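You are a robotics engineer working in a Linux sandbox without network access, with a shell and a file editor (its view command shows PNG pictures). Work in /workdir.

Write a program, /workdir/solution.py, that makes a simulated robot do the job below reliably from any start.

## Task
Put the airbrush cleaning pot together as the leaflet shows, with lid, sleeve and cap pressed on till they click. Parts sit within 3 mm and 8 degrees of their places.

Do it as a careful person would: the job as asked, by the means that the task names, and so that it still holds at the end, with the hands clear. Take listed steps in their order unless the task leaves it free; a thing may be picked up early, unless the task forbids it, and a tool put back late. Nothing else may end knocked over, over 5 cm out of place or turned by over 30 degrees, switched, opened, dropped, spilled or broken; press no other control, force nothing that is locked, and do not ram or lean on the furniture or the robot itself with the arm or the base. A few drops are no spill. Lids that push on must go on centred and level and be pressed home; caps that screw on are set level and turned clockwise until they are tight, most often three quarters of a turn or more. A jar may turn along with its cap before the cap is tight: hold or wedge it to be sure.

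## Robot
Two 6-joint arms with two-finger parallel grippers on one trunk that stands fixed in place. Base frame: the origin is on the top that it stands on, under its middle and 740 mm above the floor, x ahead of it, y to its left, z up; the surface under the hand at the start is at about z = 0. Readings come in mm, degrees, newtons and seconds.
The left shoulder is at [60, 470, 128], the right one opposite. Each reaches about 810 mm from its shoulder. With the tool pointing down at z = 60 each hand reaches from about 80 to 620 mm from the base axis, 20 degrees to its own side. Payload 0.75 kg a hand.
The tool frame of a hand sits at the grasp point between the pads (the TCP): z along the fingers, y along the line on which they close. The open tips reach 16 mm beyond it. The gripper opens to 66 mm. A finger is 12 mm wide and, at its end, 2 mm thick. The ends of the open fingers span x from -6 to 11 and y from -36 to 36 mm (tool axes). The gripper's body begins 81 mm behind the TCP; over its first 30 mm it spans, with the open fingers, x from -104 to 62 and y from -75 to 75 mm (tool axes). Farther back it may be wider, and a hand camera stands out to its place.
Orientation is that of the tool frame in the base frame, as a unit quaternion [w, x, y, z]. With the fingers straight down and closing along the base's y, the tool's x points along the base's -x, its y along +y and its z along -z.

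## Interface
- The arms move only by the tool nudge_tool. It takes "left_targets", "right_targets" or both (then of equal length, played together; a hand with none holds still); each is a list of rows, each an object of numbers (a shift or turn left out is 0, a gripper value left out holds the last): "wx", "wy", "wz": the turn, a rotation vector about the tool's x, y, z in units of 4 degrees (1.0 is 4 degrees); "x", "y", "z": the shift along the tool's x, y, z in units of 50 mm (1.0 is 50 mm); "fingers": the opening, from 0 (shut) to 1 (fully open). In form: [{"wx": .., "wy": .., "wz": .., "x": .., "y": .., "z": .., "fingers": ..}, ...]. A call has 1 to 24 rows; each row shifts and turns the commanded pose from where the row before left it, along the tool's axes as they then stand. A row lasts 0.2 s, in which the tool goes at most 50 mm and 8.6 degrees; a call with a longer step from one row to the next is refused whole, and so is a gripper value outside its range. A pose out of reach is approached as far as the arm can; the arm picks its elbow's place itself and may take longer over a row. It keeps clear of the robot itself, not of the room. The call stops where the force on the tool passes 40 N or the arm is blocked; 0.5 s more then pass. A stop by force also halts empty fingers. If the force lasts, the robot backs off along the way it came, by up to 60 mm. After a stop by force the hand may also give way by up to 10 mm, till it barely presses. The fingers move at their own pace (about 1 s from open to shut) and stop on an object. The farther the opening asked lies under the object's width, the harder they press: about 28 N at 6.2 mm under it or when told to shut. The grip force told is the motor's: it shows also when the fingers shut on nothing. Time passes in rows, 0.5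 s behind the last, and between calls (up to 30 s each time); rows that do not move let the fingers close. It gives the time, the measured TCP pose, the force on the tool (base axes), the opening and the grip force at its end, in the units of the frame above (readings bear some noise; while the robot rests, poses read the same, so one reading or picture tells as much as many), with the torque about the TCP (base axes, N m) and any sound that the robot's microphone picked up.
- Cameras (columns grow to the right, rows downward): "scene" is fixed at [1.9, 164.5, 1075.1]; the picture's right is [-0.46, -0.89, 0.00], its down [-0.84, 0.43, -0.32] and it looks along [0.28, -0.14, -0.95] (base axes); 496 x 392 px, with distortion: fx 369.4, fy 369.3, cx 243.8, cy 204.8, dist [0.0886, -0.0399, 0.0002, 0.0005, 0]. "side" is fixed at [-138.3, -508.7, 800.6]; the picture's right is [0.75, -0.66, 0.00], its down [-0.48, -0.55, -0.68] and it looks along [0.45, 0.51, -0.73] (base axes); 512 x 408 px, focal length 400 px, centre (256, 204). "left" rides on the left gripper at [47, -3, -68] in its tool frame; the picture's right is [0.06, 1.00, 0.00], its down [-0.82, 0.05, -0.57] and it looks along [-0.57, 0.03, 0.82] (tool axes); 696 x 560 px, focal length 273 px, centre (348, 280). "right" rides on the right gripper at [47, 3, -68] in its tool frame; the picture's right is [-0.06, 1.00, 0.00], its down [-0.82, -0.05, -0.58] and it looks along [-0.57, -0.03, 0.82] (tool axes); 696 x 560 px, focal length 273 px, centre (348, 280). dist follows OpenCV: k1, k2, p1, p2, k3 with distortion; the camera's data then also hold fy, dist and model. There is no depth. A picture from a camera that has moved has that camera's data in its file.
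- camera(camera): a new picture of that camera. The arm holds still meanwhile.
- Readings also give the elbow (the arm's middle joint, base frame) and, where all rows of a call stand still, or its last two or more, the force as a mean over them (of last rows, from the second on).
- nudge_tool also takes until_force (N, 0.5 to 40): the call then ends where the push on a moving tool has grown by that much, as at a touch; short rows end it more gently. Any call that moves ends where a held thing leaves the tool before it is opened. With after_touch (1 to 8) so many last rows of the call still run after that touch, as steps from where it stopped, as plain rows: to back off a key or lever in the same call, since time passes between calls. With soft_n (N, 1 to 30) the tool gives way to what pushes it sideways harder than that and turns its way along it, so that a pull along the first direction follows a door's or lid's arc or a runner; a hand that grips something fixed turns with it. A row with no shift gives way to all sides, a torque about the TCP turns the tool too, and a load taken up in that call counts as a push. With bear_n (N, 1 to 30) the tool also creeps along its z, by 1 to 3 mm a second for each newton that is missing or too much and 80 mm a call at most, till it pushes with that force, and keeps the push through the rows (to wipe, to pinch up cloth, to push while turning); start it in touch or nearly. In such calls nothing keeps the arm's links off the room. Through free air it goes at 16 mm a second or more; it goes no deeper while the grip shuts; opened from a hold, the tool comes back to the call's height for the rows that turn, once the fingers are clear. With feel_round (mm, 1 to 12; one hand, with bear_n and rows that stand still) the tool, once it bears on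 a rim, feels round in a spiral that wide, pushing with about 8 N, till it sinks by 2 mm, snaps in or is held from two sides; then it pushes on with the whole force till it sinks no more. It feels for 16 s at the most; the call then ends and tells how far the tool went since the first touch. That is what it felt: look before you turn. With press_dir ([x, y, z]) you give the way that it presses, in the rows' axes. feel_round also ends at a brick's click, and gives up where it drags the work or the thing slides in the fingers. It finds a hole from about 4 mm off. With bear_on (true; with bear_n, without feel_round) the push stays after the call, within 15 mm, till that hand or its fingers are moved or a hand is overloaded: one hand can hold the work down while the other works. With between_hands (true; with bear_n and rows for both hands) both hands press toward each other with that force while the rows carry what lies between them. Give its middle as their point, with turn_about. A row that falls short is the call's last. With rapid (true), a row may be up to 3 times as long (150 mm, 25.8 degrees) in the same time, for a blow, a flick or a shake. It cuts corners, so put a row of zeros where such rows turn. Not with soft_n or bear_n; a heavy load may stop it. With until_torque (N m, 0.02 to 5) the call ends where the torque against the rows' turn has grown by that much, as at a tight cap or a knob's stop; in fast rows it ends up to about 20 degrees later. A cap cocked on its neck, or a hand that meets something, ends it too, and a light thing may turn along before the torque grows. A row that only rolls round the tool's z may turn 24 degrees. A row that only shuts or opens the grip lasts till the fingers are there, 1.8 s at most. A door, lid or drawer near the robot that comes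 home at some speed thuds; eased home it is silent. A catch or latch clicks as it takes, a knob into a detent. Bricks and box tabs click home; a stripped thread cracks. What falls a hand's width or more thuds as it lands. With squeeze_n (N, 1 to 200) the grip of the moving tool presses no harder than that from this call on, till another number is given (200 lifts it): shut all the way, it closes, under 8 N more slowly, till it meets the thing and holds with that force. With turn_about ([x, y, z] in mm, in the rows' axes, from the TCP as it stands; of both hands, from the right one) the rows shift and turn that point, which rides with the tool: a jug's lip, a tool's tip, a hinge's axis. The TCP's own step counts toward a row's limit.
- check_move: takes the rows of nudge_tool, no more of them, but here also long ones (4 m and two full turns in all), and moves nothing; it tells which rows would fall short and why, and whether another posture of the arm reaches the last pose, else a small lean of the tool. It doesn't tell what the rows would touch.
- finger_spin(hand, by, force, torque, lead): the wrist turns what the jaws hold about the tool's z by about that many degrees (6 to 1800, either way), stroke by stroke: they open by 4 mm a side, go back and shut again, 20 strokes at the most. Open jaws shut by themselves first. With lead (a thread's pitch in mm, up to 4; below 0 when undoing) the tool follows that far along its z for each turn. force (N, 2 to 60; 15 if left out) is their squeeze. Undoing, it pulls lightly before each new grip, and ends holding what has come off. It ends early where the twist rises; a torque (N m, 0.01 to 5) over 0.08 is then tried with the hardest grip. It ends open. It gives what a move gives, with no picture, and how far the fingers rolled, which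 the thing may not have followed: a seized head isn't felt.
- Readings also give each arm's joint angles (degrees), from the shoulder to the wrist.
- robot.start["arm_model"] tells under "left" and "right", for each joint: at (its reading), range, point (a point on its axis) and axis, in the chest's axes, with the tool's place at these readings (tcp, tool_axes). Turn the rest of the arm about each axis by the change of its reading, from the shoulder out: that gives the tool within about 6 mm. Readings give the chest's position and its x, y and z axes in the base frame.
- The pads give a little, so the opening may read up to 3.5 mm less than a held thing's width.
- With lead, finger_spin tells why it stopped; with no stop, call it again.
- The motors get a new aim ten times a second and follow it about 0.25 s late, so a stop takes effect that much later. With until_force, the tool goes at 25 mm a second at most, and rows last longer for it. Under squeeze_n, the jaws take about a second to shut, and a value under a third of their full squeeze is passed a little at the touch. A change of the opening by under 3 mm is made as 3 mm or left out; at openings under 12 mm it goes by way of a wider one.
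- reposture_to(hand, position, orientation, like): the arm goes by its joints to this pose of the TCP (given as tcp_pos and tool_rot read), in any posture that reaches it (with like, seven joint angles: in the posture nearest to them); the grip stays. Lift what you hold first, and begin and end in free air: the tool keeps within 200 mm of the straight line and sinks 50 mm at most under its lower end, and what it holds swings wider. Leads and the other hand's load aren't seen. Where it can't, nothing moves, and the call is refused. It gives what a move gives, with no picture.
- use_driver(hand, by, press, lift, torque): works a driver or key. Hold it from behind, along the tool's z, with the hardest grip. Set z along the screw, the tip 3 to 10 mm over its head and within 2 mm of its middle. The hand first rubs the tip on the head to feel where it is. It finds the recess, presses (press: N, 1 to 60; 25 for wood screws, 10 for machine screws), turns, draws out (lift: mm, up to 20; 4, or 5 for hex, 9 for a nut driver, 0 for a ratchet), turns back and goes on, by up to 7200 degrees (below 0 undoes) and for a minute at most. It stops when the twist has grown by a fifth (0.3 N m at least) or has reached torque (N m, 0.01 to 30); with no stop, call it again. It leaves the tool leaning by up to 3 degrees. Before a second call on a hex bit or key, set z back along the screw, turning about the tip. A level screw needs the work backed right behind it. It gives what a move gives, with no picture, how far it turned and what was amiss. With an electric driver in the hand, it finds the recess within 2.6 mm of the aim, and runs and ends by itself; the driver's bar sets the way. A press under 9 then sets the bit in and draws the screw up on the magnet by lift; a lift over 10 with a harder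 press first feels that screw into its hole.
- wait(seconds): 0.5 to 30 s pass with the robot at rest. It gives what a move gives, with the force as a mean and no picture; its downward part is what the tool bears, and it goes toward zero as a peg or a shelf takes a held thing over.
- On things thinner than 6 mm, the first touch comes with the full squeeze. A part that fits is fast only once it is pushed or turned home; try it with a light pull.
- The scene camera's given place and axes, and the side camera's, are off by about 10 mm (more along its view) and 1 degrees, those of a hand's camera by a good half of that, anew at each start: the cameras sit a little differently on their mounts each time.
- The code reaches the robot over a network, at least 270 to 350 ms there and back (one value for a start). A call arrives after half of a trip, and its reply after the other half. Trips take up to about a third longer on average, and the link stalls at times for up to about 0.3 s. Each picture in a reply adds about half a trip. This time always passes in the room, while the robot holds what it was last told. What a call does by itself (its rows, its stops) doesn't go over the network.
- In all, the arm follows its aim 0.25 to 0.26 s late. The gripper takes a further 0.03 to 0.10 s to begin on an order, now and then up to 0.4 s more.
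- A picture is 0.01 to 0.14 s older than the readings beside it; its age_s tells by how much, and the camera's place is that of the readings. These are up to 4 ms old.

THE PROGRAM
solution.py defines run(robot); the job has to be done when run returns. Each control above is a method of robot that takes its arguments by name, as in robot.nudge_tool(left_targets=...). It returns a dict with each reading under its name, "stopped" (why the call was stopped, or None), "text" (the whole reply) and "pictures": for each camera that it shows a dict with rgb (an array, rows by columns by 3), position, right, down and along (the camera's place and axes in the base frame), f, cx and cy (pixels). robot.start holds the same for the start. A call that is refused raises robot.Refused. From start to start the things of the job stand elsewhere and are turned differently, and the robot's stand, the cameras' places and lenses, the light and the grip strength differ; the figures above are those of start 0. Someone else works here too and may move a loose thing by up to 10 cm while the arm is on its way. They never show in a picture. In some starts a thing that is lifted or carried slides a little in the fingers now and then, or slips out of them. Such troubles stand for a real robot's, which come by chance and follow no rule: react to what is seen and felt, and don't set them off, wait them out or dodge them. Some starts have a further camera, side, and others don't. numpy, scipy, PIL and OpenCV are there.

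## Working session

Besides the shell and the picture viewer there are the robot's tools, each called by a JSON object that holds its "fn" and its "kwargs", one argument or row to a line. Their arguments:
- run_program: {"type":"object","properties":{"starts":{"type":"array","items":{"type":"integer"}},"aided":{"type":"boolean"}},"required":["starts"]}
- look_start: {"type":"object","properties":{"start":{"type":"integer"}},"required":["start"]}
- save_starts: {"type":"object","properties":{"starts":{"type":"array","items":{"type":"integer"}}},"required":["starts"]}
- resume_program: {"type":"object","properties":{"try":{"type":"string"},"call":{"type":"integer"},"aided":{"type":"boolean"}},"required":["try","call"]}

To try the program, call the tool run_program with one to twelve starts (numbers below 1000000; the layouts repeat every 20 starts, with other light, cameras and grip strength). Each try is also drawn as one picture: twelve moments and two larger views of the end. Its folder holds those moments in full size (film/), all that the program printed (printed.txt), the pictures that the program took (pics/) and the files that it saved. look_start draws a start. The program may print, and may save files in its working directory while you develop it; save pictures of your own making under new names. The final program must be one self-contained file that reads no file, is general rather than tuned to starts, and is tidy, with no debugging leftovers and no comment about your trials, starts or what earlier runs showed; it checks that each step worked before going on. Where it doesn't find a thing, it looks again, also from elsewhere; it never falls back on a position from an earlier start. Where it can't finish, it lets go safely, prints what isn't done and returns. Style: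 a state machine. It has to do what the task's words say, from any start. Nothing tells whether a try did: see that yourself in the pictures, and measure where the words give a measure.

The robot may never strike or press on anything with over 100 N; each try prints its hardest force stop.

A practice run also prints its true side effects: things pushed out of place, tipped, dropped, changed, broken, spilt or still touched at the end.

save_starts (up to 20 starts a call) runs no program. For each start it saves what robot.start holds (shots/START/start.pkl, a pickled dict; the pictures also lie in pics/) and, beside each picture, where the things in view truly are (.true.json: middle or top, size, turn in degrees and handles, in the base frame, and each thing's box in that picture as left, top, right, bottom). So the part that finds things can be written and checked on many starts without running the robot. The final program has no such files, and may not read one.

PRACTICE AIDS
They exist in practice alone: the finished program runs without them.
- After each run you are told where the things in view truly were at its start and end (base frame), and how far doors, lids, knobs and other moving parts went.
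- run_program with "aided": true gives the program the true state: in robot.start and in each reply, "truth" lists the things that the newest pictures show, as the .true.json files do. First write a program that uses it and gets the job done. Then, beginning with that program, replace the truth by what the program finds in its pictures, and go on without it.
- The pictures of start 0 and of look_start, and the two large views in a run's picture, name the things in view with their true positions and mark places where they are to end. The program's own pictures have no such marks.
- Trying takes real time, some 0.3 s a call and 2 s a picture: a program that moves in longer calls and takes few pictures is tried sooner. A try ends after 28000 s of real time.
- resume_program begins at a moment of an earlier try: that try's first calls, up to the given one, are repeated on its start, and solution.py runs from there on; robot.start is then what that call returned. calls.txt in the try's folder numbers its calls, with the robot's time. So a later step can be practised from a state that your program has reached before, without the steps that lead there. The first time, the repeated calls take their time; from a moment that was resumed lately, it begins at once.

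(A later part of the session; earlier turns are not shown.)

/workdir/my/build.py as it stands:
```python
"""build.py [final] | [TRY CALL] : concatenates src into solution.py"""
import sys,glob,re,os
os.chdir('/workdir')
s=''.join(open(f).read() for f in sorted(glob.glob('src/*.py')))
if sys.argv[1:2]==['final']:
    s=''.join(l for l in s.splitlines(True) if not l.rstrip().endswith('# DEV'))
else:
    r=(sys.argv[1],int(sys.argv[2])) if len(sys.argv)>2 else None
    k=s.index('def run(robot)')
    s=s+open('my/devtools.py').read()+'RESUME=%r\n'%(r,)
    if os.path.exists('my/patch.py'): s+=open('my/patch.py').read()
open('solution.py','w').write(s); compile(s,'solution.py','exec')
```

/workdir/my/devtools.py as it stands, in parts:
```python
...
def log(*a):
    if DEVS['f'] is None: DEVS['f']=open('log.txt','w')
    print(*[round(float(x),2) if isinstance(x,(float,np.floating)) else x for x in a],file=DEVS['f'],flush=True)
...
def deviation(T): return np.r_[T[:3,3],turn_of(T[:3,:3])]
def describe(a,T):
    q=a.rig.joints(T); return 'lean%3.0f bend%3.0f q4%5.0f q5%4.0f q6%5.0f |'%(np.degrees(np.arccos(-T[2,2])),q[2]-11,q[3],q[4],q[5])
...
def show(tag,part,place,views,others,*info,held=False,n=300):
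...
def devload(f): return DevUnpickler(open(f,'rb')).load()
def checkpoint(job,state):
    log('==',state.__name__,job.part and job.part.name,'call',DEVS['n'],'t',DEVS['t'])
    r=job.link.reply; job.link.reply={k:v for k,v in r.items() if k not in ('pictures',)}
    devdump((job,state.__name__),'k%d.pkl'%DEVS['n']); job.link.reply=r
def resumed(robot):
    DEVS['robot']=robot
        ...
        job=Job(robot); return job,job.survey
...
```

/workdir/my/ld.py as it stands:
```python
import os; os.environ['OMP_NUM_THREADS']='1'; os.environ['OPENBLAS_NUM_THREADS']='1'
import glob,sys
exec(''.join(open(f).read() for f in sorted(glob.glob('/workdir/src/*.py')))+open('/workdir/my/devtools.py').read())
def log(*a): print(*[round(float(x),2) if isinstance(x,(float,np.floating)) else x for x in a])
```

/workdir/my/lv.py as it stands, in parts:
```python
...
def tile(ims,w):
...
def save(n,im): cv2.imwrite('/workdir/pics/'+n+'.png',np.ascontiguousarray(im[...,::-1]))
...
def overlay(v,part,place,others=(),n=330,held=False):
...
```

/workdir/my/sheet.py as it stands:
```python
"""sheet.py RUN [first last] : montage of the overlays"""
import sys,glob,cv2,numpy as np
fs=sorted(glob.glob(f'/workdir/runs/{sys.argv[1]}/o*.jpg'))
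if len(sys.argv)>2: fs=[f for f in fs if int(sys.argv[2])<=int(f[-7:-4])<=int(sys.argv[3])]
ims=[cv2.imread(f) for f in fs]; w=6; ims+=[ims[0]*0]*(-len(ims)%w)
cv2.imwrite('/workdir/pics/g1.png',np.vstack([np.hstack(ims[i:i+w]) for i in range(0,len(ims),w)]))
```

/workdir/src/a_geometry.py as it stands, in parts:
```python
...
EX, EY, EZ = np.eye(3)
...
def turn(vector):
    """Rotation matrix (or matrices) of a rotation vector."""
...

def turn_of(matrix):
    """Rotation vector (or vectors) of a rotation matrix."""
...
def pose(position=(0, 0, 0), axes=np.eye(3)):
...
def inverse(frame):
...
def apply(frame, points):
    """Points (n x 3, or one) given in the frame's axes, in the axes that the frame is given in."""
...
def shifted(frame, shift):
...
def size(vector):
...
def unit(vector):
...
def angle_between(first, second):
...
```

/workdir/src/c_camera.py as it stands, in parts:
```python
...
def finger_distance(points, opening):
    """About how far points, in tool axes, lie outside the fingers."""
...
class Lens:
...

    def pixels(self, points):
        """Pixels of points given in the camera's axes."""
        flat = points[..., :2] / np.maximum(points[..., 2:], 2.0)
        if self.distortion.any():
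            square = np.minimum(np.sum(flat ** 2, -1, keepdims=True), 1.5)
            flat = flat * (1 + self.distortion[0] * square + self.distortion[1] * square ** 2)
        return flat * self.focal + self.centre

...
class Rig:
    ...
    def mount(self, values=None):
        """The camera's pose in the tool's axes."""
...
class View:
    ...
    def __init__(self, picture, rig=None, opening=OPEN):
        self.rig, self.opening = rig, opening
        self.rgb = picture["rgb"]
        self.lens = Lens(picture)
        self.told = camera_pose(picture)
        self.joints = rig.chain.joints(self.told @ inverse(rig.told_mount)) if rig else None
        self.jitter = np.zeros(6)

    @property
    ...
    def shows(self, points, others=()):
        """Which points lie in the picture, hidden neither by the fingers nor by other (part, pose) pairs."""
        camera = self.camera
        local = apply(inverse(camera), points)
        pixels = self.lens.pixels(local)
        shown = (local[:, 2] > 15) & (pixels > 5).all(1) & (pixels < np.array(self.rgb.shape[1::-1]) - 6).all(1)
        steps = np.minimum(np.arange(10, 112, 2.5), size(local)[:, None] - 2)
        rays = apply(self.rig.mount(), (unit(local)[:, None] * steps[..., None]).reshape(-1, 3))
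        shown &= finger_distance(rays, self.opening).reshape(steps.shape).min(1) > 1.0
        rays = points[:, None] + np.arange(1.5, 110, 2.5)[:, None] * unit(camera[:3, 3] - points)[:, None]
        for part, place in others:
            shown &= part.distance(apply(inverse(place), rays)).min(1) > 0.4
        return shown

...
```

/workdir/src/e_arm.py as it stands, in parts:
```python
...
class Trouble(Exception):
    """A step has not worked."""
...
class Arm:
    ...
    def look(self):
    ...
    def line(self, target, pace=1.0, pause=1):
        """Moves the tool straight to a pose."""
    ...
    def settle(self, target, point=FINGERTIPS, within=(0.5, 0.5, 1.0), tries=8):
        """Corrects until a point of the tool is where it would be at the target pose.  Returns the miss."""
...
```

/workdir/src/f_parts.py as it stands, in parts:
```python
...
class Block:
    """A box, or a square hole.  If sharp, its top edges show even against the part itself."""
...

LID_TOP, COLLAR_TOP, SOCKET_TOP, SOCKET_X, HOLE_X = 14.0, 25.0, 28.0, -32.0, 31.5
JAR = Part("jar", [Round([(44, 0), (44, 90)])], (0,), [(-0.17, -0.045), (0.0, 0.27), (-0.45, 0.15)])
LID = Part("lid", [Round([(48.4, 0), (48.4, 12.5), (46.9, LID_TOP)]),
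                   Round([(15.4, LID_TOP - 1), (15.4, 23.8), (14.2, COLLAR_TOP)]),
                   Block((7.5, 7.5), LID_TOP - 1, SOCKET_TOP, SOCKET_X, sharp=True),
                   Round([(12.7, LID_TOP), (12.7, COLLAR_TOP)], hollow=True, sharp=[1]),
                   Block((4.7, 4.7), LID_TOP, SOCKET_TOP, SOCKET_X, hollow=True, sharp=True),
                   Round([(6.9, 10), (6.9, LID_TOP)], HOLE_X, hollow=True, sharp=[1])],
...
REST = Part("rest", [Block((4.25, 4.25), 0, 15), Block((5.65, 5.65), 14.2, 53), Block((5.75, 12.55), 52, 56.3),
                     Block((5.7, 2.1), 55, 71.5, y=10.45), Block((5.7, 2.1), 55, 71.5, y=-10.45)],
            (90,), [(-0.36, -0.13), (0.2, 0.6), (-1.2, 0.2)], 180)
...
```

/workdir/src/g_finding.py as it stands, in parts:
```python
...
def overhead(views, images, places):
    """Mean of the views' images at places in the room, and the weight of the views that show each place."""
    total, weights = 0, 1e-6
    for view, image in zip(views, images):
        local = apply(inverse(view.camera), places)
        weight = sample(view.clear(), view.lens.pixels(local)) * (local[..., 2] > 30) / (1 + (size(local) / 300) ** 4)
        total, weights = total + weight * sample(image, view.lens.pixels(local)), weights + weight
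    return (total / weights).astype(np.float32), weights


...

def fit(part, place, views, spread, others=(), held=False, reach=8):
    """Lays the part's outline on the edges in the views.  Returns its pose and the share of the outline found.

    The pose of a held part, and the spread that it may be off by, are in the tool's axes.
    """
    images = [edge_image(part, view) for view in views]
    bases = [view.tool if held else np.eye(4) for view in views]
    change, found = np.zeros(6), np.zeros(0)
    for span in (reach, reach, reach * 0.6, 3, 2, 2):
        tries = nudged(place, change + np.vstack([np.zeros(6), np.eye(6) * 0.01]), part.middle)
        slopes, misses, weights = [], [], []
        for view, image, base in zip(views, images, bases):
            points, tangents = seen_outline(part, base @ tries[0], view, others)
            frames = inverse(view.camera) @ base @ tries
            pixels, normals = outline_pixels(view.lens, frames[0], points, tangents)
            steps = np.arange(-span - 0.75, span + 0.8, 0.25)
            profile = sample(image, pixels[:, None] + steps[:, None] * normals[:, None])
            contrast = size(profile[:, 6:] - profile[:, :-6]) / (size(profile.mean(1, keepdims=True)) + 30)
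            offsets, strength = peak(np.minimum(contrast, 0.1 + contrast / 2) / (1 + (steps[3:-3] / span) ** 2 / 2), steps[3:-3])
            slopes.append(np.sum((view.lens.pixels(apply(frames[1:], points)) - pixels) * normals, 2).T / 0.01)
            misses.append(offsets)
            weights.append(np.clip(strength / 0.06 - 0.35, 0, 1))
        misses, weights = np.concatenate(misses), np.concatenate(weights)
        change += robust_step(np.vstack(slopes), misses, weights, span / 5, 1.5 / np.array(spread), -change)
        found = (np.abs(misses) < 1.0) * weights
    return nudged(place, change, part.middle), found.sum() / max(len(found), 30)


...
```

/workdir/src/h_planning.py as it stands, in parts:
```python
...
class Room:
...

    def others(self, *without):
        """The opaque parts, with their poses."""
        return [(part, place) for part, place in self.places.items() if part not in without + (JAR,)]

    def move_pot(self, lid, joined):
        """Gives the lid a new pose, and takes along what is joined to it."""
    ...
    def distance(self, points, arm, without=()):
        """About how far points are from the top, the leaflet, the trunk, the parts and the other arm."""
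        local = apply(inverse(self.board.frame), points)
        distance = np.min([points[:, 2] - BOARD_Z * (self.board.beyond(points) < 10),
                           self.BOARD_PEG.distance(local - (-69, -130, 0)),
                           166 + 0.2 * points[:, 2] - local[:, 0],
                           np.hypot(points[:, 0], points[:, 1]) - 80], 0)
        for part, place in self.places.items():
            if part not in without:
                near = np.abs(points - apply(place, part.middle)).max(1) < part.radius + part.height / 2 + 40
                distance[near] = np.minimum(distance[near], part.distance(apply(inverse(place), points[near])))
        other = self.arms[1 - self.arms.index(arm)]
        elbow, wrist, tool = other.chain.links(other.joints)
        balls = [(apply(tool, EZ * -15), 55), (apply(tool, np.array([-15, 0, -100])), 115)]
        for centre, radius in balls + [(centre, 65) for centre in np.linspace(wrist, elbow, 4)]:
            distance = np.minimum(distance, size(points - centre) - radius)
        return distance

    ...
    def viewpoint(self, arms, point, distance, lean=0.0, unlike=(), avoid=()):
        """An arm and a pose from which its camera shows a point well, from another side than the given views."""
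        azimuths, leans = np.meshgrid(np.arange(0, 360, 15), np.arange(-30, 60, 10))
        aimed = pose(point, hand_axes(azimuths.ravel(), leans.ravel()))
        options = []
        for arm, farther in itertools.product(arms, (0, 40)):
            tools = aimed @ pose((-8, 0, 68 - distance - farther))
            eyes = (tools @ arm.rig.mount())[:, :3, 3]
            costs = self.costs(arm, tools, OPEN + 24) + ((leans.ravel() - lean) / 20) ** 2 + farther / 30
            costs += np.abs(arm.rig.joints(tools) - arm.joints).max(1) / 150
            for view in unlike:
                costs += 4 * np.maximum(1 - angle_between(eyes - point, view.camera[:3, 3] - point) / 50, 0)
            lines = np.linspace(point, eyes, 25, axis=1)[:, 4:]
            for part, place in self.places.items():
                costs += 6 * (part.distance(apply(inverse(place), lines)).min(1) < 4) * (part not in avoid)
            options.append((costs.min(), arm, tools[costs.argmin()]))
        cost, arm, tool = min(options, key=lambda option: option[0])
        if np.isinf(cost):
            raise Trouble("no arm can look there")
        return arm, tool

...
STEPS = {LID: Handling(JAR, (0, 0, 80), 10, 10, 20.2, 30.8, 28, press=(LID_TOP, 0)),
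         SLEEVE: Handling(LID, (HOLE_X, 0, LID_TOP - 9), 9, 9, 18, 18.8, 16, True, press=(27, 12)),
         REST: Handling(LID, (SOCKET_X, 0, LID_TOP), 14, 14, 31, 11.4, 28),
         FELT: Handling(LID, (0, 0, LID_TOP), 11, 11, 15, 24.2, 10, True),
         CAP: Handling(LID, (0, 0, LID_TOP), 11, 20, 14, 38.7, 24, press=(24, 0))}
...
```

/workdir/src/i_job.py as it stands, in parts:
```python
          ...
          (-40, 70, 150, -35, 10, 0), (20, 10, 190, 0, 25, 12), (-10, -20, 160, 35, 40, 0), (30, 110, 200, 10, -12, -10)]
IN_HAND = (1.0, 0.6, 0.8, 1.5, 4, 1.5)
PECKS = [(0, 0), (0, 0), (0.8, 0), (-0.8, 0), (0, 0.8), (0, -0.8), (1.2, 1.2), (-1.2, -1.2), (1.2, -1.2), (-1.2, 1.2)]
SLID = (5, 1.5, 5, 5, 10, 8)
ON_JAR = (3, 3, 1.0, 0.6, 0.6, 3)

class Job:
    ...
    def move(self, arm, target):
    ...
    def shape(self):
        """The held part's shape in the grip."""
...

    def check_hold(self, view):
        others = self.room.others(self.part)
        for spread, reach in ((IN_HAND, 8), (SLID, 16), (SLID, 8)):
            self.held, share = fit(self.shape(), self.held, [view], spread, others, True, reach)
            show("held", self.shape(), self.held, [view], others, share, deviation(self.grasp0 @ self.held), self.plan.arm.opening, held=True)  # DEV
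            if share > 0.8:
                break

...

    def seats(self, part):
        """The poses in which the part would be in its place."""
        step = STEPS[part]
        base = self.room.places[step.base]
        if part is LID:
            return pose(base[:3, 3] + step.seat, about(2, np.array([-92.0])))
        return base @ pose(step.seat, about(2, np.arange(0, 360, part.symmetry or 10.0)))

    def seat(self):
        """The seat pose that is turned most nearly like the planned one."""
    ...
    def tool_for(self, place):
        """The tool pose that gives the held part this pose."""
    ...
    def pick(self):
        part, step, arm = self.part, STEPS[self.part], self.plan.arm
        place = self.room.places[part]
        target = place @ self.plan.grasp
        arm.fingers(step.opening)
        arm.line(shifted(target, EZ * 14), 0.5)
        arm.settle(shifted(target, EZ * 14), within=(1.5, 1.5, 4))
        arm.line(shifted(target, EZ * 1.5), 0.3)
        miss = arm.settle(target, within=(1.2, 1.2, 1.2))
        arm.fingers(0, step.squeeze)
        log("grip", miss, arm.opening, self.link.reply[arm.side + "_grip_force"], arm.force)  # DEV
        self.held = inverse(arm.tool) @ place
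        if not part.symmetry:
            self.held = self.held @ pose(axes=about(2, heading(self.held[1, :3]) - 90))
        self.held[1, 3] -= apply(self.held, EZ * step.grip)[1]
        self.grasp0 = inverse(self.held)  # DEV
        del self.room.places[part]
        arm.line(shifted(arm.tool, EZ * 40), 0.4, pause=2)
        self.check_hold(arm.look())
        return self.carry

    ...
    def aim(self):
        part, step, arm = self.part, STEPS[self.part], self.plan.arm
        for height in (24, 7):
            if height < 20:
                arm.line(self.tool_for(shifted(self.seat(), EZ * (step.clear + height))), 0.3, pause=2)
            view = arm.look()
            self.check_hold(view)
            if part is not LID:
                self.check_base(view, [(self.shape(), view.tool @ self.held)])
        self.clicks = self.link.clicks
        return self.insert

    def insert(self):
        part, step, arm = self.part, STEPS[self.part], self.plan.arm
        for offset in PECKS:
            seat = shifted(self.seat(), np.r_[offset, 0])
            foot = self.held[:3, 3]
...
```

```bash
cd /workdir; sed -n '/== choose/,$p' runs/014_start3/log.txt | grep -v '^== ' | cut -c1-200
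```

```text
   0 spot jar 0.89 0.52 0.96 0.77
plan lid left 3.21 lean 20 bend 80 q4   13 q5  74 q6 -131 | lean 20 bend 52 q4  -23 q5  77 q6   73 |
   1 spot lid 0.97 0.95 0.26 0.13
grip [ 0.52  0.4  -0.18] 31.1 26.0 [ 0.9 -7.1 -0.1]
   2 held lid 0.94 [ 0.65 -0.36  0.51  0.04  0.08 -0.13] 31.1
   3 held lid 0.94 [ 0.65 -0.33  0.54  0.03  0.07 -0.11] 31.1
   4 held lid 0.94 [ 0.65 -0.33  0.53 -0.01  0.08 -0.09] 31.1
peck (0, 0) [-0.4   0.29 12.15  0.14  0.08 -0.08] -> [-0.22 -0.94  6.4   0.08 -0.26 -0.4 ] [-2.4  1.6  0.9]
down [-0.35 -0.92  2.3   0.13 -0.36 -0.43] [ 3.6 -3.5  6.4]
     push 8 [ 8.8 -8.3 11. ] [ 0.05  0.1   0.14  0.13 -0.13  0.  ] 0
in [-1.1  -0.23  0.84  0.16 -0.19 -0.35] [ 6.5 -6.1  4.9]
   5 check lid 0.9 [ 0.24  0.41  1.15 -0.37  0.35 -0.56]
   TRUTH lid [0.0, 0.0, 50.0] y-93.0 t0; jar [348.  12.  57.]
press left lean  8 bend 49 q4   -4 q5  77 q6    1 |
touch [ 0.33 -0.41  0.27] [ 3.6 -5.  10.6]
     push 12 [ 3.9 -7.4 14.6] [-0.09 -0.03  0.1   0.27 -0.07 -0.12] 0
      call 92 {} None ['heard: snap']
     push 18 [-5.6  6.6 12.5] [-0.15 -0.    0.24  0.33 -0.08 -0.08] 1
pressed [-0.18  0.19 -0.74] [-3.3  4.6 -0.1]
   6 check lid 0.95 [-0.32 -0.35 -1.42  0.06 -0.11 -0.1 ]
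   TRUTH lid [0.0, 0.0, 49.0] y-93.0 t0; jar [348.  13.  57.]
plan sleeve right 5.4 lean 42 bend140 q4  -62 q5  48 q6  -41 | lean 48 bend 86 q4   55 q5  44 q6  -84 |
   7 spot sleeve 0.95 1.0 0.32 0.1
grip [-0.62  0.77 -0.23] 14.0 14.6 [-1.   1.6  5.5]
   8 held sleeve 0.92 [ 0.73 -0.01  1.44 -0.07 -0.38 -0.04] 12.9
   9 held sleeve 0.83 [ 0.58 -0.01  1.36 -0.07 -0.18 -0.04] 12.9
   10 lid lid 0.95 [-0.49 -0.15  0.35  0.1   0.06  0.16]
   11 held sleeve 0.86 [ 0.67 -0.08  1.39 -0.28 -0.25 -0.05] 17.8
   12 lid lid 0.94 [-0.03  0.05 -0.03 -0.02  0.11  0.11]
peck (0, 0) [ 0.46  0.09 11.74  0.16  0.23 -0.09] -> [-0.22  0.34  3.09 -0.04  0.01 -0.09] [2.3 4.1 7.1]
down [ 0.24  0.18  2.76 -0.01 -0.29 -0.42] [ 2.1  1.  10.3]
     push 8 [ 7.7  4.7 12.9] [-0.08  0.02  0.18  0.56 -0.04 -0.47] 1
     push 12 [ 3.6  2.7 14.5] [-0.09 -0.01  0.2   0.43 -0.03 -0.56] 1
in [ 0.31  0.24  2.82 -0.07 -0.55 -0.54] [-3.9 -1.3  2.4]
   13 lid lid 0.96 [ 0.34  0.63 -0.15 -0.1  -0.03  0.56]
   14 check sleeve 1.0 [-0.25 -0.45  0.74 -0.37  2.89  0.  ]
   TRUTH lid [0.0, 0.0, 49.0] y-92.0 t0; sleeve [-1.0, -32.0, 55.0] y-174.0 t0; jar [349.  13.  57.]
press right lean  8 bend 49 q4    1 q5  78 q6   -9 |
touch [0.82 2.14 2.11] [10.  18.1  8.4]
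     push 12 [-4.1 -6.4  9.1] [-0.04 -0.25  0.52  0.   -0.26  0.01] 1
     push 18 [ 1.   2.2 19.5] [-0.09 -0.33  0.69  0.11 -0.4   0.04] 1
      call 145 {} None ['heard: snap']
     push 24 [-0.5 -0.3 25. ] [-0.14 -0.17  0.61  0.16 -0.38 -0.  ] 2
pressed [0.63 1.86 0.88] [-2.9 -3.2  2.6]
   15 lid lid 0.96 [-0.02 -0.26  0.05  0.08 -0.    0.13]
   16 check sleeve 1.0 [-0.75  0.16  1.09 -0.83  1.14  0.  ]
   TRUTH lid [0.0, 0.0, 49.0] y-92.0 t0; sleeve [-1.0, -31.0, 54.0] y-176.0 t0; jar [349.  12.  57.]
plan rest left 7.17 lean 36 bend135 q4   41 q5  54 q6   45 | lean 54 bend 95 q4  -70 q5  43 q6   94 |
   17 spot rest 0.8 1.0 0.47 0.03
grip [-0.25  0.07 -0.02] 10.8 22.7 [0.  8.  3.2]
   18 held rest 0.91 [-0.83  0.49 -0.54  0.59  1.19  0.87] 10.8
   19 held rest 0.92 [-0.34  0.39 -0.77  0.35  0.17  1.55] 10.8
   20 lid lid 0.97 [-0.08  0.2  -0.12  0.02  0.   -0.04]
   21 held rest 0.86 [-2.44  0.43 -1.25  0.49  2.69  2.15] 10.8
   22 lid lid 0.96 [ 0.27  0.05  0.05 -0.04 -0.01 -0.06]
peck (0, 0) [-0.22  0.16 16.66 -0.1  -0.12  0.32] -> [ 3.19  0.03 13.25  0.1  -0.89  0.19] [-0.3  2.3  7.3]
   23 held rest 0.9 [-0.81  0.45 -0.72  0.42  0.4   2.68] 10.8
   24 lid lid 0.97 [-0.15  0.03  0.08  0.07 -0.01  0.01]
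peck (0, 0) [ 0.04  0.35 16.76  0.3  -0.18 -0.25] -> [-0.45 -0.33 13.55  0.45 -0.14 -0.04] [-4.9  3.5  4.8]
   25 held rest 0.86 [ 0.05  0.43 -0.93  0.37 -1.02  3.1 ] 10.8
   26 lid lid 0.96 [ 0.38  0.77  0.05 -0.04 -0.   -0.53]
peck (0.8, 0) [ 0.13  1.42 17.15  0.16  0.2  -0.18] -> [ 0.76  0.25 13.5  -0.02 -0.48 -0.13] [2.5 1.7 8. ]
   27 held rest 0.86 [-0.13  0.49 -1.07  0.53 -0.54  3.2 ] 10.8
   28 lid lid 0.96 [ 0.69  0.16  0.04 -0.    0.01 -0.4 ]
peck (-0.8, 0) [ 0.1  -1.06 16.71 -0.08 -0.21 -0.25] -> [ 1.6  -1.17 13.3   0.01 -0.79  0.19] [1.2 1.9 8. ]
   29 held rest 0.83 [ 0.22  0.47 -0.98  0.45 -1.06  3.25] 10.8
   30 lid lid 0.97 [-0.26 -0.09  0.05  0.   -0.03  0.14]
peck (0, 0.8) [-0.86 -0.19 16.08 -0.23  0.04 -0.17] -> [-1.   -0.3  12.18  0.21 -0.62  0.07] [-2.2  1.9  4. ]
   31 held rest 0.81 [ 0.12  0.48 -0.99  0.49 -0.87  3.47] 10.8
   32 lid lid 0.95 [-1.79 -0.58  0.06  0.01  0.02 -0.04]
peck (0, -0.8) [ 0.62  0.27 15.27 -0.39  0.26 -0.26] -> [ 2.56 -0.37 13.25  0.16 -0.58 -0.22] [2.6 0.4 8.6]
   33 held rest 0.76 [ 0.21  0.48 -1.01  0.54 -0.97  3.55] 10.8
   34 held rest 0.74 [ 0.29  0.32 -0.8  -0.2  -3.85  4.48] 10.8
   35 held rest 0.76 [ 0.21  0.08 -0.95 -1.45 -2.32  7.81] 10.8
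   36 lid lid 0.96 [-0.19 -0.28 -0.12 -0.01 -0.02  0.05]
peck (1.2, 1.2) [-1.22  1.03 15.22 -0.22  0.09 -0.78] -> [ 0.25  0.53 13.09  0.11 -0.77 -0.33] [ 2.6 -0.8  8. ]
   37 held rest 0.88 [ 0.14  0.39 -0.94  0.08 -2.25  6.98] 10.8
   38 lid lid 0.94 [-0.52  1.52  0.04  0.02 -0.    2.49]
peck (-1.2, -1.2) [ 1.51 -1.03 17.24  0.33 -0.33  0.53] -> [ 1.82  0.45 13.72  0.   -0.79  0.46] [-2.7  0.1  6.4]
   39 held rest 0.94 [-0.42  0.35 -1.03  0.19 -1.46  6.34] 10.8
   40 lid lid 0.92 [ 0.06  0.23  0.14 -0.02 -0.    0.01]
peck (1.2, -1.2) [ 1.13  0.86 16.4   0.39 -0.22 -0.07] -> [ 2.86  0.87 13.32  0.39 -0.65  0.16] [-0.3  1.   7.4]
   41 held rest 0.93 [ 0.45  0.36 -0.87  0.18 -2.81  5.58] 10.8
   42 lid lid 0.96 [-0.45 -0.06 -0.14  0.    0.01  0.04]
peck (-1.2, 1.2) [-1.32 -1.43 16.39  0.06 -0.    0.16] -> [-2.1  -0.08 13.27  0.36 -0.22  0.18] [-6.8  4.2  3.5]
   43 held rest 0.94 [ 0.48  0.36 -0.83  0.09 -3.14  4.95] 10.8
   44 lid lid 0.92 [ 0.11 -0.13 -0.07  0.03  0.02  0.04]
TROUBLE it does not go in
```

```bash
cd /workdir; cat > my/big.py <<'E'
"""big.py RUN n n n : large overlays"""
exec(open('my/lv.py').read())
ims=[]
for n in sys.argv[2:]:
    d=devload('runs/%s/v%03d.pkl'%(sys.argv[1],int(n))); ims.append(overlay(d['views'][0],d['part'],d['place'],d['others'],600,d['held']))
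save('g1',tile(ims,min(3,len(ims))))
E
python my/big.py 014_start3 18 21 27
```

```text
(no output)
```

View /workdir/pics/g1.png

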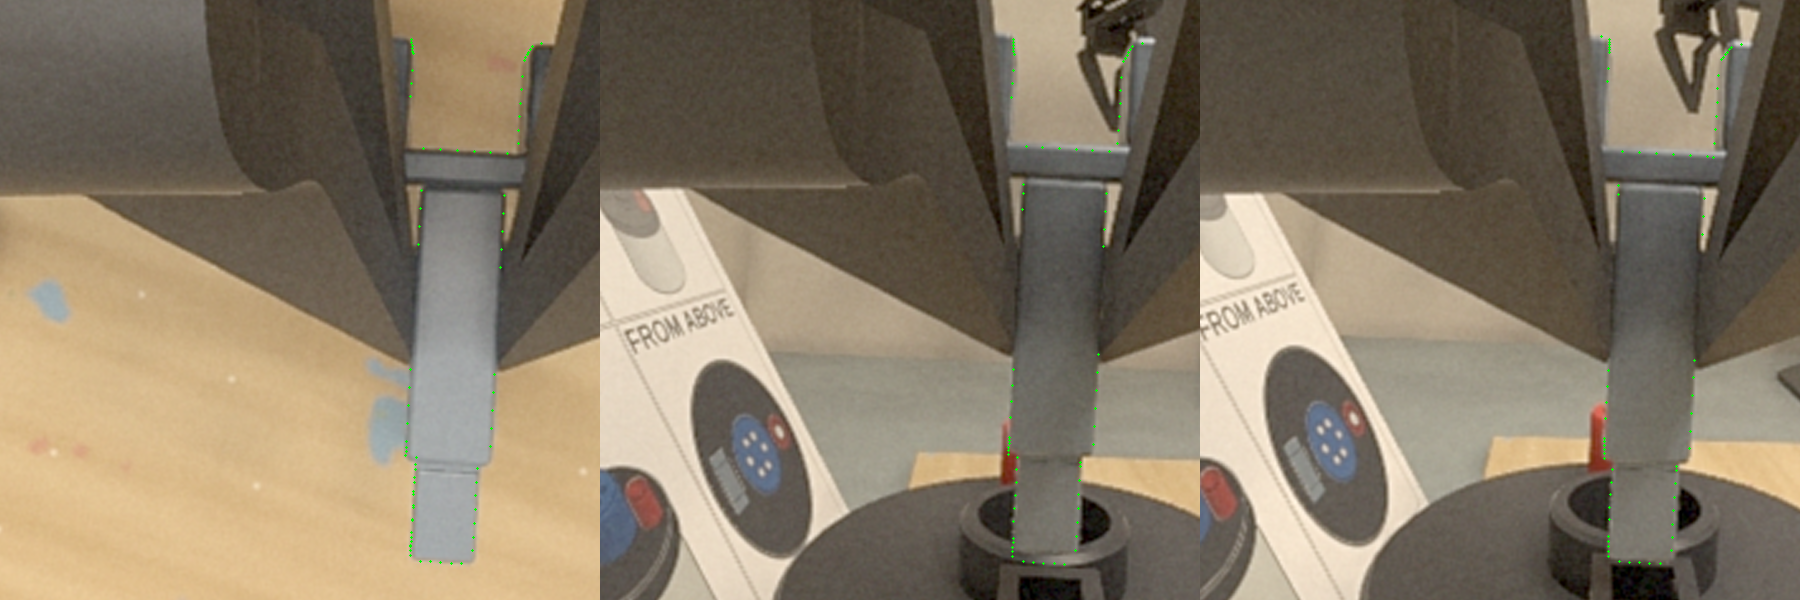

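```bash
cd /workdir; python - <<'E'
s=open('src/g_finding.py').read()
s=s.replace("def fit(part, place, views, spread, others=(), held=False, reach=8):","def fit(part, place, views, spread, others=(), base=np.eye(4), reach=8):")
s=s.replace("The pose of a held part, and the spread that it may be off by, are in the tool's axes.","The pose, and the spread that it may be off by, are given in the axes of base.")
s=s.replace("    bases = [view.tool if held else np.eye(4) for view in views]\n","")
s=s.replace("for view, image, base in zip(views, images, bases):","for view, image in zip(views, images):")
open('src/g_finding.py','w').write(s)

s=open('src/c_camera.py').read()
s=s.replace('''    def pixels(self, points):
        return self.lens.pixels(apply(inverse(self.camera)''','''    def correct(self, change):
        """Moves the camera, and with it all that the picture shows."""
        camera, unjittered = change @ self.camera, self.rig.camera(self.joints)
        self.jitter = np.r_[camera[:3, 3] - unjittered[:3, 3], turn_of(camera[:3, :3] @ unjittered[:3, :3].T)]

    def pixels(self, points):
        return self.lens.pixels(apply(inverse(self.camera)''')
open('src/c_camera.py','w').write(s)

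s=open('src/f_parts.py').read()
s=s.replace('''

LID_TOP, COLLAR_TOP''','''

class Hand:
    """A gripper's shape, for what it hides from the other arm's camera."""

    BODY = [Block((26, 76), -100, -74, -5), Block((42, 25), -138, -92, -71), Block((36, 32), -260, -100),
            Block((12, 12), -111, -58, 50)]

    def __init__(self, opening):
        self.opening = opening

    def distance(self, points):
        fingers = np.maximum(finger_distance(points, self.opening), -100 - points[..., 2])
        return np.min([fingers] + [block.distance(points) for block in self.BODY], 0)


LID_TOP, COLLAR_TOP''')
open('src/f_parts.py','w').write(s)

s=open('src/h_planning.py').read()
s=s.replace('''                costs += 4 * np.maximum(1 - angle_between(eyes - point, view.camera[:3, 3] - point) / 50, 0)
''','''                costs += 5 * (unit(eyes - point) @ unit(view.camera[:3, 3] - point)) ** 2
''')
s=s.replace('''            for part, place in self.places.items():
                costs += 6 * (part.distance(apply(inverse(place), lines)).min(1) < 4) * (part not in avoid)
''','''            other = self.other(arm)
            for part, place in [*self.places.items(), (Hand(other.opening), other.tool)]:
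                costs += 6 * (part.distance(apply(inverse(place), lines)).min(1) < 4) * (part not in avoid)
''')
s=s.replace("other = self.arms[1 - self.arms.index(arm)]","other = self.other(arm)")
s=s.replace('''    def others(self''','''    def other(self, arm):
        return self.arms[1 - self.arms.index(arm)]

    def others(self''')
open('src/h_planning.py','w').write(s)

s=open('src/i_job.py').read()
s=s.replace("self.arms[1 - self.arms.index(arm)]","self.room.other(arm)")
a=s.index('    def check_hold('); b=s.index('    def seats(')
s=s[:a]+'''    def check_hold(self, views, others):
        """Updates the held part's pose in the hand; the first view is that hand's own."""
        free = np.array((1, 0.3, 1, 0.4, 4, 0.4) if self.part is REST else (1, 0.3, 1, 0.8, 4, 2))
        for spread, reach in ((free, 6), (free * 4, 16), (free * 2, 8)):
            self.held, share = fit(self.shape(), self.held, views, spread, others, views[0].tool, reach)
            for view in views: show("held", self.shape(), views[0].tool @ self.held, [view], others, share, deviation(self.grasp0 @ self.held), self.plan.arm.opening)  # DEV
            if share > 0.7:
                break

    def check_base(self, view, extra=()):
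        others = self.room.others(LID) + list(extra)
        place, share = fit(LID, self.room.places[LID], [view], ON_JAR, others)
        show("lid", LID, place, [view], others, share, deviation(inverse(self.room.places[LID]) @ place))  # DEV
        if share < 0.5:
            raise Trouble("the pot is not where it was")
        self.room.move_pot(place, self.done + [self.part] * (self.part in self.room.places))

    def measure(self):
        """Looks with both hands at the held part and its seat.  The lid, which both see, ties the views together."""
        arm, room = self.plan.arm, self.room
        views = own, side = arm.look(), room.other(arm).look()
        hand = (Hand(arm.opening), own.tool)
        if self.part is LID:
            self.check_hold([own], room.others())
            lid, others = own.tool @ self.held, room.others() + [hand]
        else:
            load = (self.shape(), own.tool @ self.held)
            self.check_base(own, [load])
            lid, others = room.places[LID], room.others(LID) + [hand, load]
        seen, share = fit(LID, lid, [side], (4, 4, 3, 0.6, 0.6, 1.5), others, reach=12)
        show("side", LID, seen, [side], others, share, deviation(inverse(lid) @ seen))  # DEV
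        side.correct(lid @ inverse(seen))
        if self.part is LID:
            before = room.places[JAR]
            room.places[JAR], share = fit(JAR, before, [side], (4, 4, 1.5, 0.4, 0.4, 1), others + [(LID, lid)])
            show("jar", JAR, room.places[JAR], [side], others + [(LID, lid)], share, deviation(inverse(before) @ room.places[JAR]))  # DEV
        else:
            self.check_hold(views, room.others() + [hand])

'''+s[b:]
s=s.replace("self.check_hold(arm.look())","self.check_hold([arm.look()], self.room.others())")
s=s.replace("IN_HAND = (1.0, 0.6, 0.8, 1.5, 4, 1.5)\n","").replace("SLID = (5, 1.5, 5, 5, 10, 8)\n","")
a=s.index('        for height in (24, 7):'); b=s.index('        self.clicks = self.link.clicks')
s=s[:a]+'''        view = arm.look()
        self.check_hold([view], self.room.others())
        if part is not LID:
            self.check_base(view, [(self.shape(), view.tool @ self.held)])
        mouth = apply(self.seat(), EZ * (step.entry + 4))
        watcher, tool = self.room.viewpoint([self.room.other(arm)], mouth, 190 if part is LID else 150, 25, [view], (LID, JAR))
        log("watch", describe(watcher, tool), size((tool @ watcher.rig.mount())[:3, 3] - mouth))  # DEV
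        self.move(watcher, tool)
        arm.line(self.tool_for(shifted(self.seat(), EZ * (step.clear + 7))), 0.3, pause=2)
        self.measure()
'''+s[b:]
s=s.replace('''            view = arm.look()
            self.check_hold(view)
            if part is not LID:
                self.check_base(view, [(self.shape(), view.tool @ self.held)])
        raise''','''            self.measure()
        raise''')
open('src/i_job.py','w').write(s)
E
grep '^== ' runs/014_start3/log.txt | tail -4
cat > my/patch.py <<'E'
def run(robot):
    job, state = resumed(robot)
    job.aim(); checkpoint(job,job.insert)
    arm=job.plan.arm; step=STEPS[REST]; rng=np.random.default_rng(0)
    where = lambda: deviation(inverse(job.seat()) @ arm.tool @ job.held)
    def at(x,y,z,tilt=(0,0,0)): return job.tool_for(job.seat()@pose((x,y,z),turn(np.array(tilt,float))))
    for trial in range(16):
        foot=job.held[:3,3]
        if trial%2==0:
            arm.settle(at(0,0,16.5),foot,(.45,.45,1.6),10); b=where()
            arm.line(at(0,0,8.5),.1,pause=2); log('PLAIN',b,where(),arm.force)
        else:
            away=job.seat()[:3,:3].T@arm.tool[:3,2]; sx=np.sign(away[0]); sy=1 if trial%4==1 else -1
            tilt=np.array([-5*sy,5*sx,0]); o=np.array([sx,sy])
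            arm.line(at(*(-1.5*o),18.5,tilt),.3)
            arm.settle(at(*(-1.5*o),17,tilt),foot,(.6,.6,1.6),8); b=where()
            arm.line(at(*(-1.5*o),12,tilt),.1,pause=1); c=where()
            arm.line(at(*(2.5*o),9,tilt),.05,pause=2); log('TILT',o,b,c,where(),arm.force)
        if where()[2]<11.3:
            arm.line(at(*where()[:2],6),.1); log('   then',where(),arm.force)
        arm.line(at(*where()[:2],21),.15,pause=2)
        arm.line(at(0,0,21),.15,pause=2)
        job.measure()
E
python my/build.py 014_start3 $(grep '^== aim rest' runs/014_start3/log.txt | awk '{print $5}')
```

```text
== carry rest call 164 t 310.2
== aim rest call 166 t 322.0
== insert rest call 169 t 324.4
== recover rest call 241 t 422.2
```

{"fn": "resume_program", "kwargs": {
  "try": "014_start3",
  "call": 166,
  "aided": true
}}

```text
start 3: the program ran to its end; ended at 579 s after 183 calls; force stops 0; side effects: pot rest is still touched; picture: runs/015_start3/film.png
truly, at the start (base frame, mm): glass jar middle [348.0, 13.0, 57.0], turned 26.0 degrees; forked rest middle [203.0, 286.0, 18.0], turned -164.0 degrees; felt filter middle [235.0, 170.0, 22.0], turned 29.0 degrees; pot lid middle [208.0, 78.0, 26.0], turned 76.0 degrees; rubber inlet sleeve middle [220.0, -265.0, 21.0], turned -89.0 degrees; filter cap middle [325.0, -162.0, 24.0], turned -45.0 degrees; cleaning pot leaflet middle [528.0, -12.0, 133.0], turned -90.0 degrees; work board middle [255.0, 27.0, 12.0], turned -88.0 degrees
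truly, at the end (base frame, mm): glass jar middle [366.0, -1.0, 57.0], turned 24.0 degrees; forked rest middle [368.0, 32.0, 156.0], turned -96.0 degrees; felt filter middle [235.0, 169.0, 22.0], turned 29.0 degrees; pot lid middle [366.0, -1.0, 106.0], turned -95.0 degrees; rubber inlet sleeve middle [364.0, -33.0, 111.0], turned -179.0 degrees; filter cap middle [325.0, -162.0, 24.0], turned -45.0 degrees; cleaning pot leaflet middle [528.0, -12.0, 133.0], turned -90.0 degrees; work board middle [255.0, 27.0, 12.0], turned -88.0 degrees
```

```bash
cd /workdir; head -9 runs/015_start3/log.txt | cut -c1-150; grep -E 'PLAIN|TILT|then|call' runs/015_start3/log.txt | cut -c1-200; grep held runs/015_start3/log.txt | awk 'NR%6==0' | cut -c1-100; python my/sheet.py 015_start3 0 5
```

```text
   0 held rest 0.89 [-0.25  0.41 -0.85  0.41  0.26  0.9 ] 10.8
   1 lid lid 0.96 [ 0.04 -0.   -0.11  0.03 -0.01 -0.08]
watch lean 40 bend 80 q4   -3 q5  36 q6    6 | 157.48
   2 lid lid 0.96 [ 0.01  0.3   0.25  0.03 -0.02  0.02]
   3 side lid 0.96 [ 0.28  0.17 -0.07 -0.02 -0.1  -0.07]
   4 held rest 0.96 [-0.14  0.11 -0.85  0.28  0.    0.89] 10.8
   5 held rest 0.96 [-0.14  0.11 -0.85  0.28  0.    0.89] 10.8
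== insert rest call 171 t 329.0
PLAIN [ 0.09 -0.29 15.35 -0.52  0.02  0.37] [-0.54  0.75 12.7   0.31 -0.59  0.01] [-0.5  0.8  8.4]
== insert rest call 171 t 329.0
PLAIN [ 0.09 -0.29 15.35 -0.52  0.02  0.37] [-0.54  0.75 12.7   0.31 -0.59  0.01] [-0.5  0.8  8.4]
TILT [1. 1.] [-0.6  -1.18 18.24 -5.08  4.8  -0.6 ] [-0.57 -2.06 14.19 -5.59  4.63  0.19] [ 2.92  3.04  8.27 -4.59  5.24  0.02] [-10.6   9.5   1.5]
   then [2.5  3.3  2.62 0.01 0.35 0.13] [10.1 -9.  -0.3]
PLAIN [-0.   -0.29 16.31  0.33 -0.24  0.13] [-0.02  2.09 13.8   0.26 -0.91  0.62] [ 0.9 -2.1  8.2]
TILT [ 1. -1.] [-1.3   1.55 17.55  5.12  5.13 -0.56] [-2.18  0.85 14.44  4.93  4.93 -0.24] [ 2.51  0.96 14.24  5.1   4.24  0.7 ] [ 1.7  4.  12.3]
PLAIN [ 0.2   0.27 17.52 -0.13 -0.4  -0.24] [ 1.39  1.52 14.95  0.27 -0.69  0.19] [-0.2  2.6  8.1]
TILT [1. 1.] [-1.13 -1.75 16.89 -5.28  5.29 -0.2 ] [-0.33 -0.54 15.41 -5.15  4.55  0.19] [ 3.42  2.94 15.19 -4.72  4.18  0.04] [-8.5  9.3  6.6]
PLAIN [-0.13 -0.03 17.01  0.16 -0.21  0.4 ] [ 0.5   0.79 13.06  0.1  -0.73  0.34] [-4.4  4.5  5. ]
TILT [ 1. -1.] [-1.11  1.68 17.24  4.45  4.95  0.25] [-0.41  1.96 13.67  4.81  4.43  0.3 ] [ 0.44  1.66 13.66  5.17  4.51  0.91] [ 5.4  2.7 12.1]
PLAIN [ 0.27  0.06 16.86 -0.31 -0.41 -0.12] [ 0.5   0.95 14.59  0.3  -0.76  0.05] [1.4 2.  9. ]
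TILT [1. 1.] [-1.49 -1.86 16.25 -5.25  5.12 -0.63] [-0.77 -2.79 14.24 -4.99  4.84  0.09] [ 3.4   2.75 14.99 -4.3   4.38 -0.  ] [-10.2   8.7   2.5]
PLAIN [-0.36  0.08 16.62 -0.05  0.07  0.21] [ 1.99  1.53 14.    0.67 -0.68  0.16] [-1.5  0.7  7.4]
TILT [ 1. -1.] [-1.66  1.84 16.35  4.58  5.47 -0.11] [-0.61  2.91 14.14  5.    4.42  0.22] [ 1.5   2.94 14.06  5.47  4.47  0.97] [ 8.6  0.7 13. ]
PLAIN [-0.28 -0.18 16.99 -0.03 -0.31 -0.1 ] [ 1.91  2.27 13.98  0.43 -0.95  0.18] [ 4.8 -0.1  8.9]
TILT [1. 1.] [-1.85 -1.94 16.45 -5.08  5.23 -0.46] [-0.96 -1.98 12.74 -4.98  4.95 -0.18] [ 2.14  4.24 11.21 -4.93  5.14  0.13] [-10.1   9.4  -1.1]
   then [1.46 4.06 3.69 0.03 0.18 0.57] [11.1 -8.5 -1.3]
PLAIN [-0.77 -0.03 16.11 -0.02  0.4   0.62] [ 1.09  0.69 13.32  0.12 -0.58  0.13] [-1.4 -0.2  6.4]
TILT [ 1. -1.] [-1.11  1.18 17.8   4.74  5.07 -0.1 ] [-1.67  1.57 13.81  4.97  4.57 -0.13] [ 0.22  2.9  13.94  5.11  4.59  1.1 ] [ 6.6  0.9 12.7]
   12 held rest 0.57 [-2.83 -0.6  -1.05  0.24 -0.07  0.89] 10.8
   22 held rest 0.8 [ 2.73 -2.08  0.42  0.15  1.27  2.01] 10.8
   32 held rest 0.88 [-0.07 -4.1  -0.56  0.22  0.47  3.17] 10.8
   42 held rest 0.98 [ 0.38 -0.76  0.07  0.69  1.91  2.57] 10.8
   54 held rest 0.93 [ 0.11 -0.68 -0.04  0.5   1.98  2.42] 10.8
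   66 held rest 0.75 [-2.12 -1.1  -0.72  0.46  1.02  2.35] 10.8
```

View /workdir/pics/g1.png

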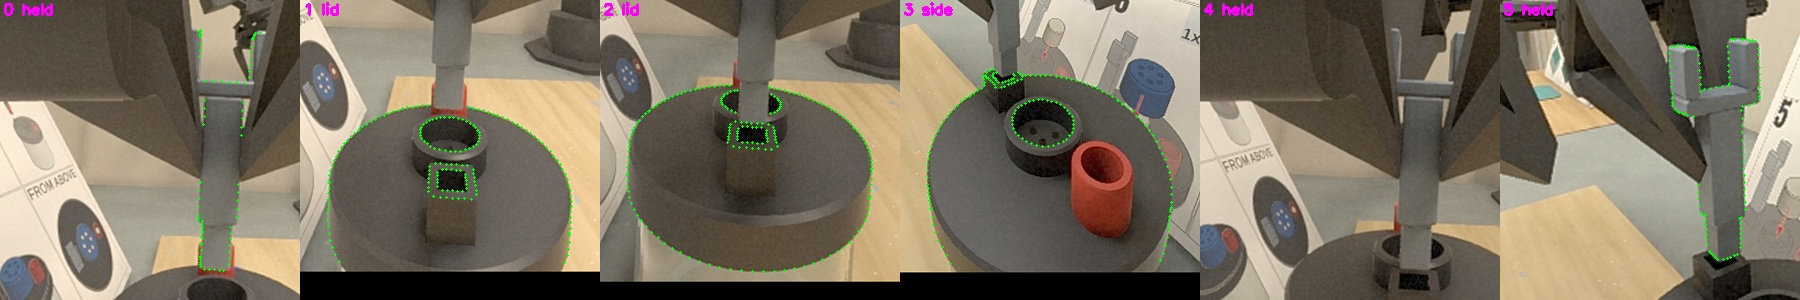

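```bash
cd /workdir; python - <<'E'
s=open('src/c_camera.py').read()
s=s.replace("        self.jitter = np.zeros(6)\n","        self.jitter, self.screens = np.zeros(6), []\n")
s=s.replace("        for part, place in others:\n            shown &=","        for part, place in [*others, *self.screens]:\n            shown &=")
s=s.replace("hidden neither by the fingers nor by other (part, pose) pairs.","hidden neither by the fingers nor by a (shape, pose) of others or screens.")
open('src/c_camera.py','w').write(s)
s=open('src/i_job.py').read()
s=s.replace("hand = (Hand(arm.opening), own.tool)","side.screens = [(Hand(arm.opening), own.tool)]").replace("room.others() + [hand]","room.others()").replace("[hand, load]","[load]")
open('src/i_job.py','w').write(s)
s=open('my/patch.py').read()
s=s.replace("        job.measure()\n","        L0=job.room.places[LID]; job.measure(); log('   pot moved',deviation(inverse(L0)@job.room.places[LID])[[0,1,5]],'held',deviation(job.grasp0@job.held))\n")
open('my/patch.py','w').write(s)
E
python my/build.py 014_start3 166
```

```text
(no output)
```

{"fn": "resume_program", "kwargs": {
  "try": "014_start3",
  "call": 166,
  "aided": true
}}

```text
start 3: the program ran to its end; ended at 588 s after 190 calls; force stops 0; side effects: pot rest is still touched; picture: runs/016_start3/film.png
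truly, at the start (base frame, mm): glass jar middle [348.0, 13.0, 57.0], turned 26.0 degrees; forked rest middle [203.0, 286.0, 18.0], turned -164.0 degrees; felt filter middle [235.0, 170.0, 22.0], turned 29.0 degrees; pot lid middle [208.0, 78.0, 26.0], turned 76.0 degrees; rubber inlet sleeve middle [220.0, -265.0, 21.0], turned -89.0 degrees; filter cap middle [325.0, -162.0, 24.0], turned -45.0 degrees; cleaning pot leaflet middle [528.0, -12.0, 133.0], turned -90.0 degrees; work board middle [255.0, 27.0, 12.0], turned -88.0 degrees
truly, at the end (base frame, mm): glass jar middle [354.0, 4.0, 57.0], turned 23.0 degrees; forked rest middle [354.0, 36.0, 156.0], turned -95.0 degrees; felt filter middle [235.0, 169.0, 22.0], turned 29.0 degrees; pot lid middle [354.0, 4.0, 106.0], turned -96.0 degrees; rubber inlet sleeve middle [351.0, -27.0, 111.0], turned -180.0 degrees; filter cap middle [325.0, -162.0, 24.0], turned -45.0 degrees; work board middle [255.0, 27.0, 12.0], turned -88.0 degrees; cleaning pot leaflet middle [528.0, -12.0, 133.0], turned -90.0 degrees
```

```bash
cd /workdir; grep -E 'PLAIN|TILT|then|call|pot mov' runs/016_start3/log.txt | tr -s ' ' | cut -c1-200
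```

```text
== insert rest call 171 t 329.0
PLAIN [ 0.29 0.04 16.26 -0.03 0.17 0.3 ] [ 1.12 2.9 13.27 0.22 -0.74 0.56] [-4.6 3.9 5.5]
 pot moved [ 0. -0.12 0. ] held [-0.66 0.34 -0.67 0.47 0.47 0.95]
TILT [1. 1.] [-1.01 -1.66 16.38 -4.99 5.12 -0.23] [-1.59 0.08 13.17 -4.84 4.56 0.07] [ 1.69 4.83 13.84 -4.71 4.67 0.43] [-8.6 9.6 3.6]
 pot moved [1.97 3.59 1.21] held [-5.36 0.33 -1.24 0.24 0.43 1.67]
PLAIN [-0.17 0.1 16.36 0.17 -0.1 -0.41] [ 1.48 -0.84 13.1 0.13 -0.54 -0.03] [1.3 0.1 7.4]
 pot moved [ 0.3 -0.08 0.28] held [-5. 0.46 -1.45 0.29 0.69 1.71]
TILT [ 1. -1.] [-1.02 1.68 17.18 5. 5.03 0.41] [-0.85 1.63 13.59 4.96 4.5 0.17] [ 1.13 1.34 13.68 5.07 4.7 0.76] [ 1.3 3.9 11. ]
 pot moved [ 0.37 -0.1 -0.25] held [-4.91 0.42 -1.37 0.25 1.81 1.79]
PLAIN [ 0.02 -0.2 16.36 -0.19 0.07 0.17] [ 1.29 3.65 12.81 0.46 -0.45 0.37] [1.5 1.4 7.3]
 pot moved [0.09 0.03 0.09] held [-4.82 0.34 -1.03 0.25 1.25 1.82]
TILT [1. 1.] [-1.2 -1.74 16.94 -5.08 5.07 -0.44] [ 0.69 -0.42 13.9 -5.1 4.69 -0.12] [ 3.44 1.88 13.58 -4.84 4.58 -0.08] [-8.7 10.4 6.3]
 pot moved [ 0.55 1.28 -0.43] held [-5.02 0.34 -0.93 0.22 1.89 1.87]
PLAIN [-0.1 -1.18 14.26 -0.47 0.06 0.03] [ 0.18 0.72 12.96 0.02 -0.4 0.25] [ 0.8 -0.4 9.2]
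 pot moved [ 0.12 0.07 -0.05] held [-4.98 0.23 -0.93 0.13 1.46 2.96]
TILT [ 1. -1.] [-1.38 1.53 16.16 4.8 5.41 0.08] [-0.64 3.28 13.91 4.84 4.4 0.34] [ 0.23 3.61 13.86 5.31 4.44 1.09] [ 8.8 -1.9 12. ]
 pot moved [ 0.46 -0.18 -0.08] held [-3.39 0.25 -0.88 0.14 2.09 2.92]
PLAIN [ 0.43 -1.29 16.56 0.07 -0.25 -0.17] [ 2.29 -0.15 13.32 0.01 -0.82 0.21] [ 2.6 -2. 9.4]
 pot moved [ 0.02 0.11 -0.12] held [-5.82 0.19 -0.86 0.2 1.93 2.93]
TILT [1. 1.] [-1.32 -1.83 16.65 -5.15 5.28 -0.22] [-1.12 -1.55 14.1 -5.08 4.64 0.05] [ 3.14 1.86 13.79 -5.28 4.72 0.33] [-8.2 9. 2.1]
 pot moved [0.06 0.13 0.15] held [-5.75 0.34 -0.68 0.28 2.39 2.92]
PLAIN [ 0.04 0.06 15.98 0.07 -0.23 0.16] [-0.59 2.32 13.38 0.59 -0.37 0.31] [-0.3 2.4 6.9]
 pot moved [-0.01 0.07 0.08] held [-6.06 0.37 -0.89 0.32 2.89 2.93]
TILT [ 1. -1.] [-1.43 1.64 17.19 5.05 5.12 -0.2 ] [-0.87 1.16 13.69 5.16 4.65 -0. ] [ 1.31 0.54 13.46 4.77 4.53 0.97] [4.1 4.5 9.8]
 pot moved [ 1.25 0.04 -0.27] held [-5.28 0.37 -0.69 0.34 2.75 2.92]
PLAIN [-0.3 -0.15 15.81 -0.63 0.41 0.08] [ 0.57 1.86 13.04 0.32 -0.69 0.33] [-2.5 3.7 7.7]
 pot moved [0.16 0. 0.19] held [-4.77 0.29 -0.77 0.29 2.62 2.93]
TILT [1. 1.] [-1.16 -1.5 17.17 -4.99 4.94 -0.04] [-0.78 -3.65 13.82 -4.79 4.48 -0.36] [ 2.87 2.19 13.72 -5.13 4.87 0.41] [-9.5 9. 1.4]
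 pot moved [-0.91 0.38 0.49] held [-5.81 0.29 -0.5 0.43 2.96 3.59]
PLAIN [ 0.1 0.01 17.85 0.27 0.35 -0.14] [ 0.91 -0.87 13.23 -0.13 -0.44 0.06] [-0.5 -0.7 7. ]
 pot moved [ 0.33 -0.19 -0.07] held [-5.15 0.21 -0.23 0.35 2.34 3.62]
TILT [ 1. -1.] [-1.38 1.02 16.97 4.83 5.09 0.36] [-2.03 1.77 14.24 5.17 4.84 0.32] [ 2.35 0.98 14.43 5.27 4.26 0.81] [ 1.7 3.4 10.2]
 pot moved [2.99 0.03 0.63] held [-5.68 0.26 -0.9 0.55 2.7 3.82]
```

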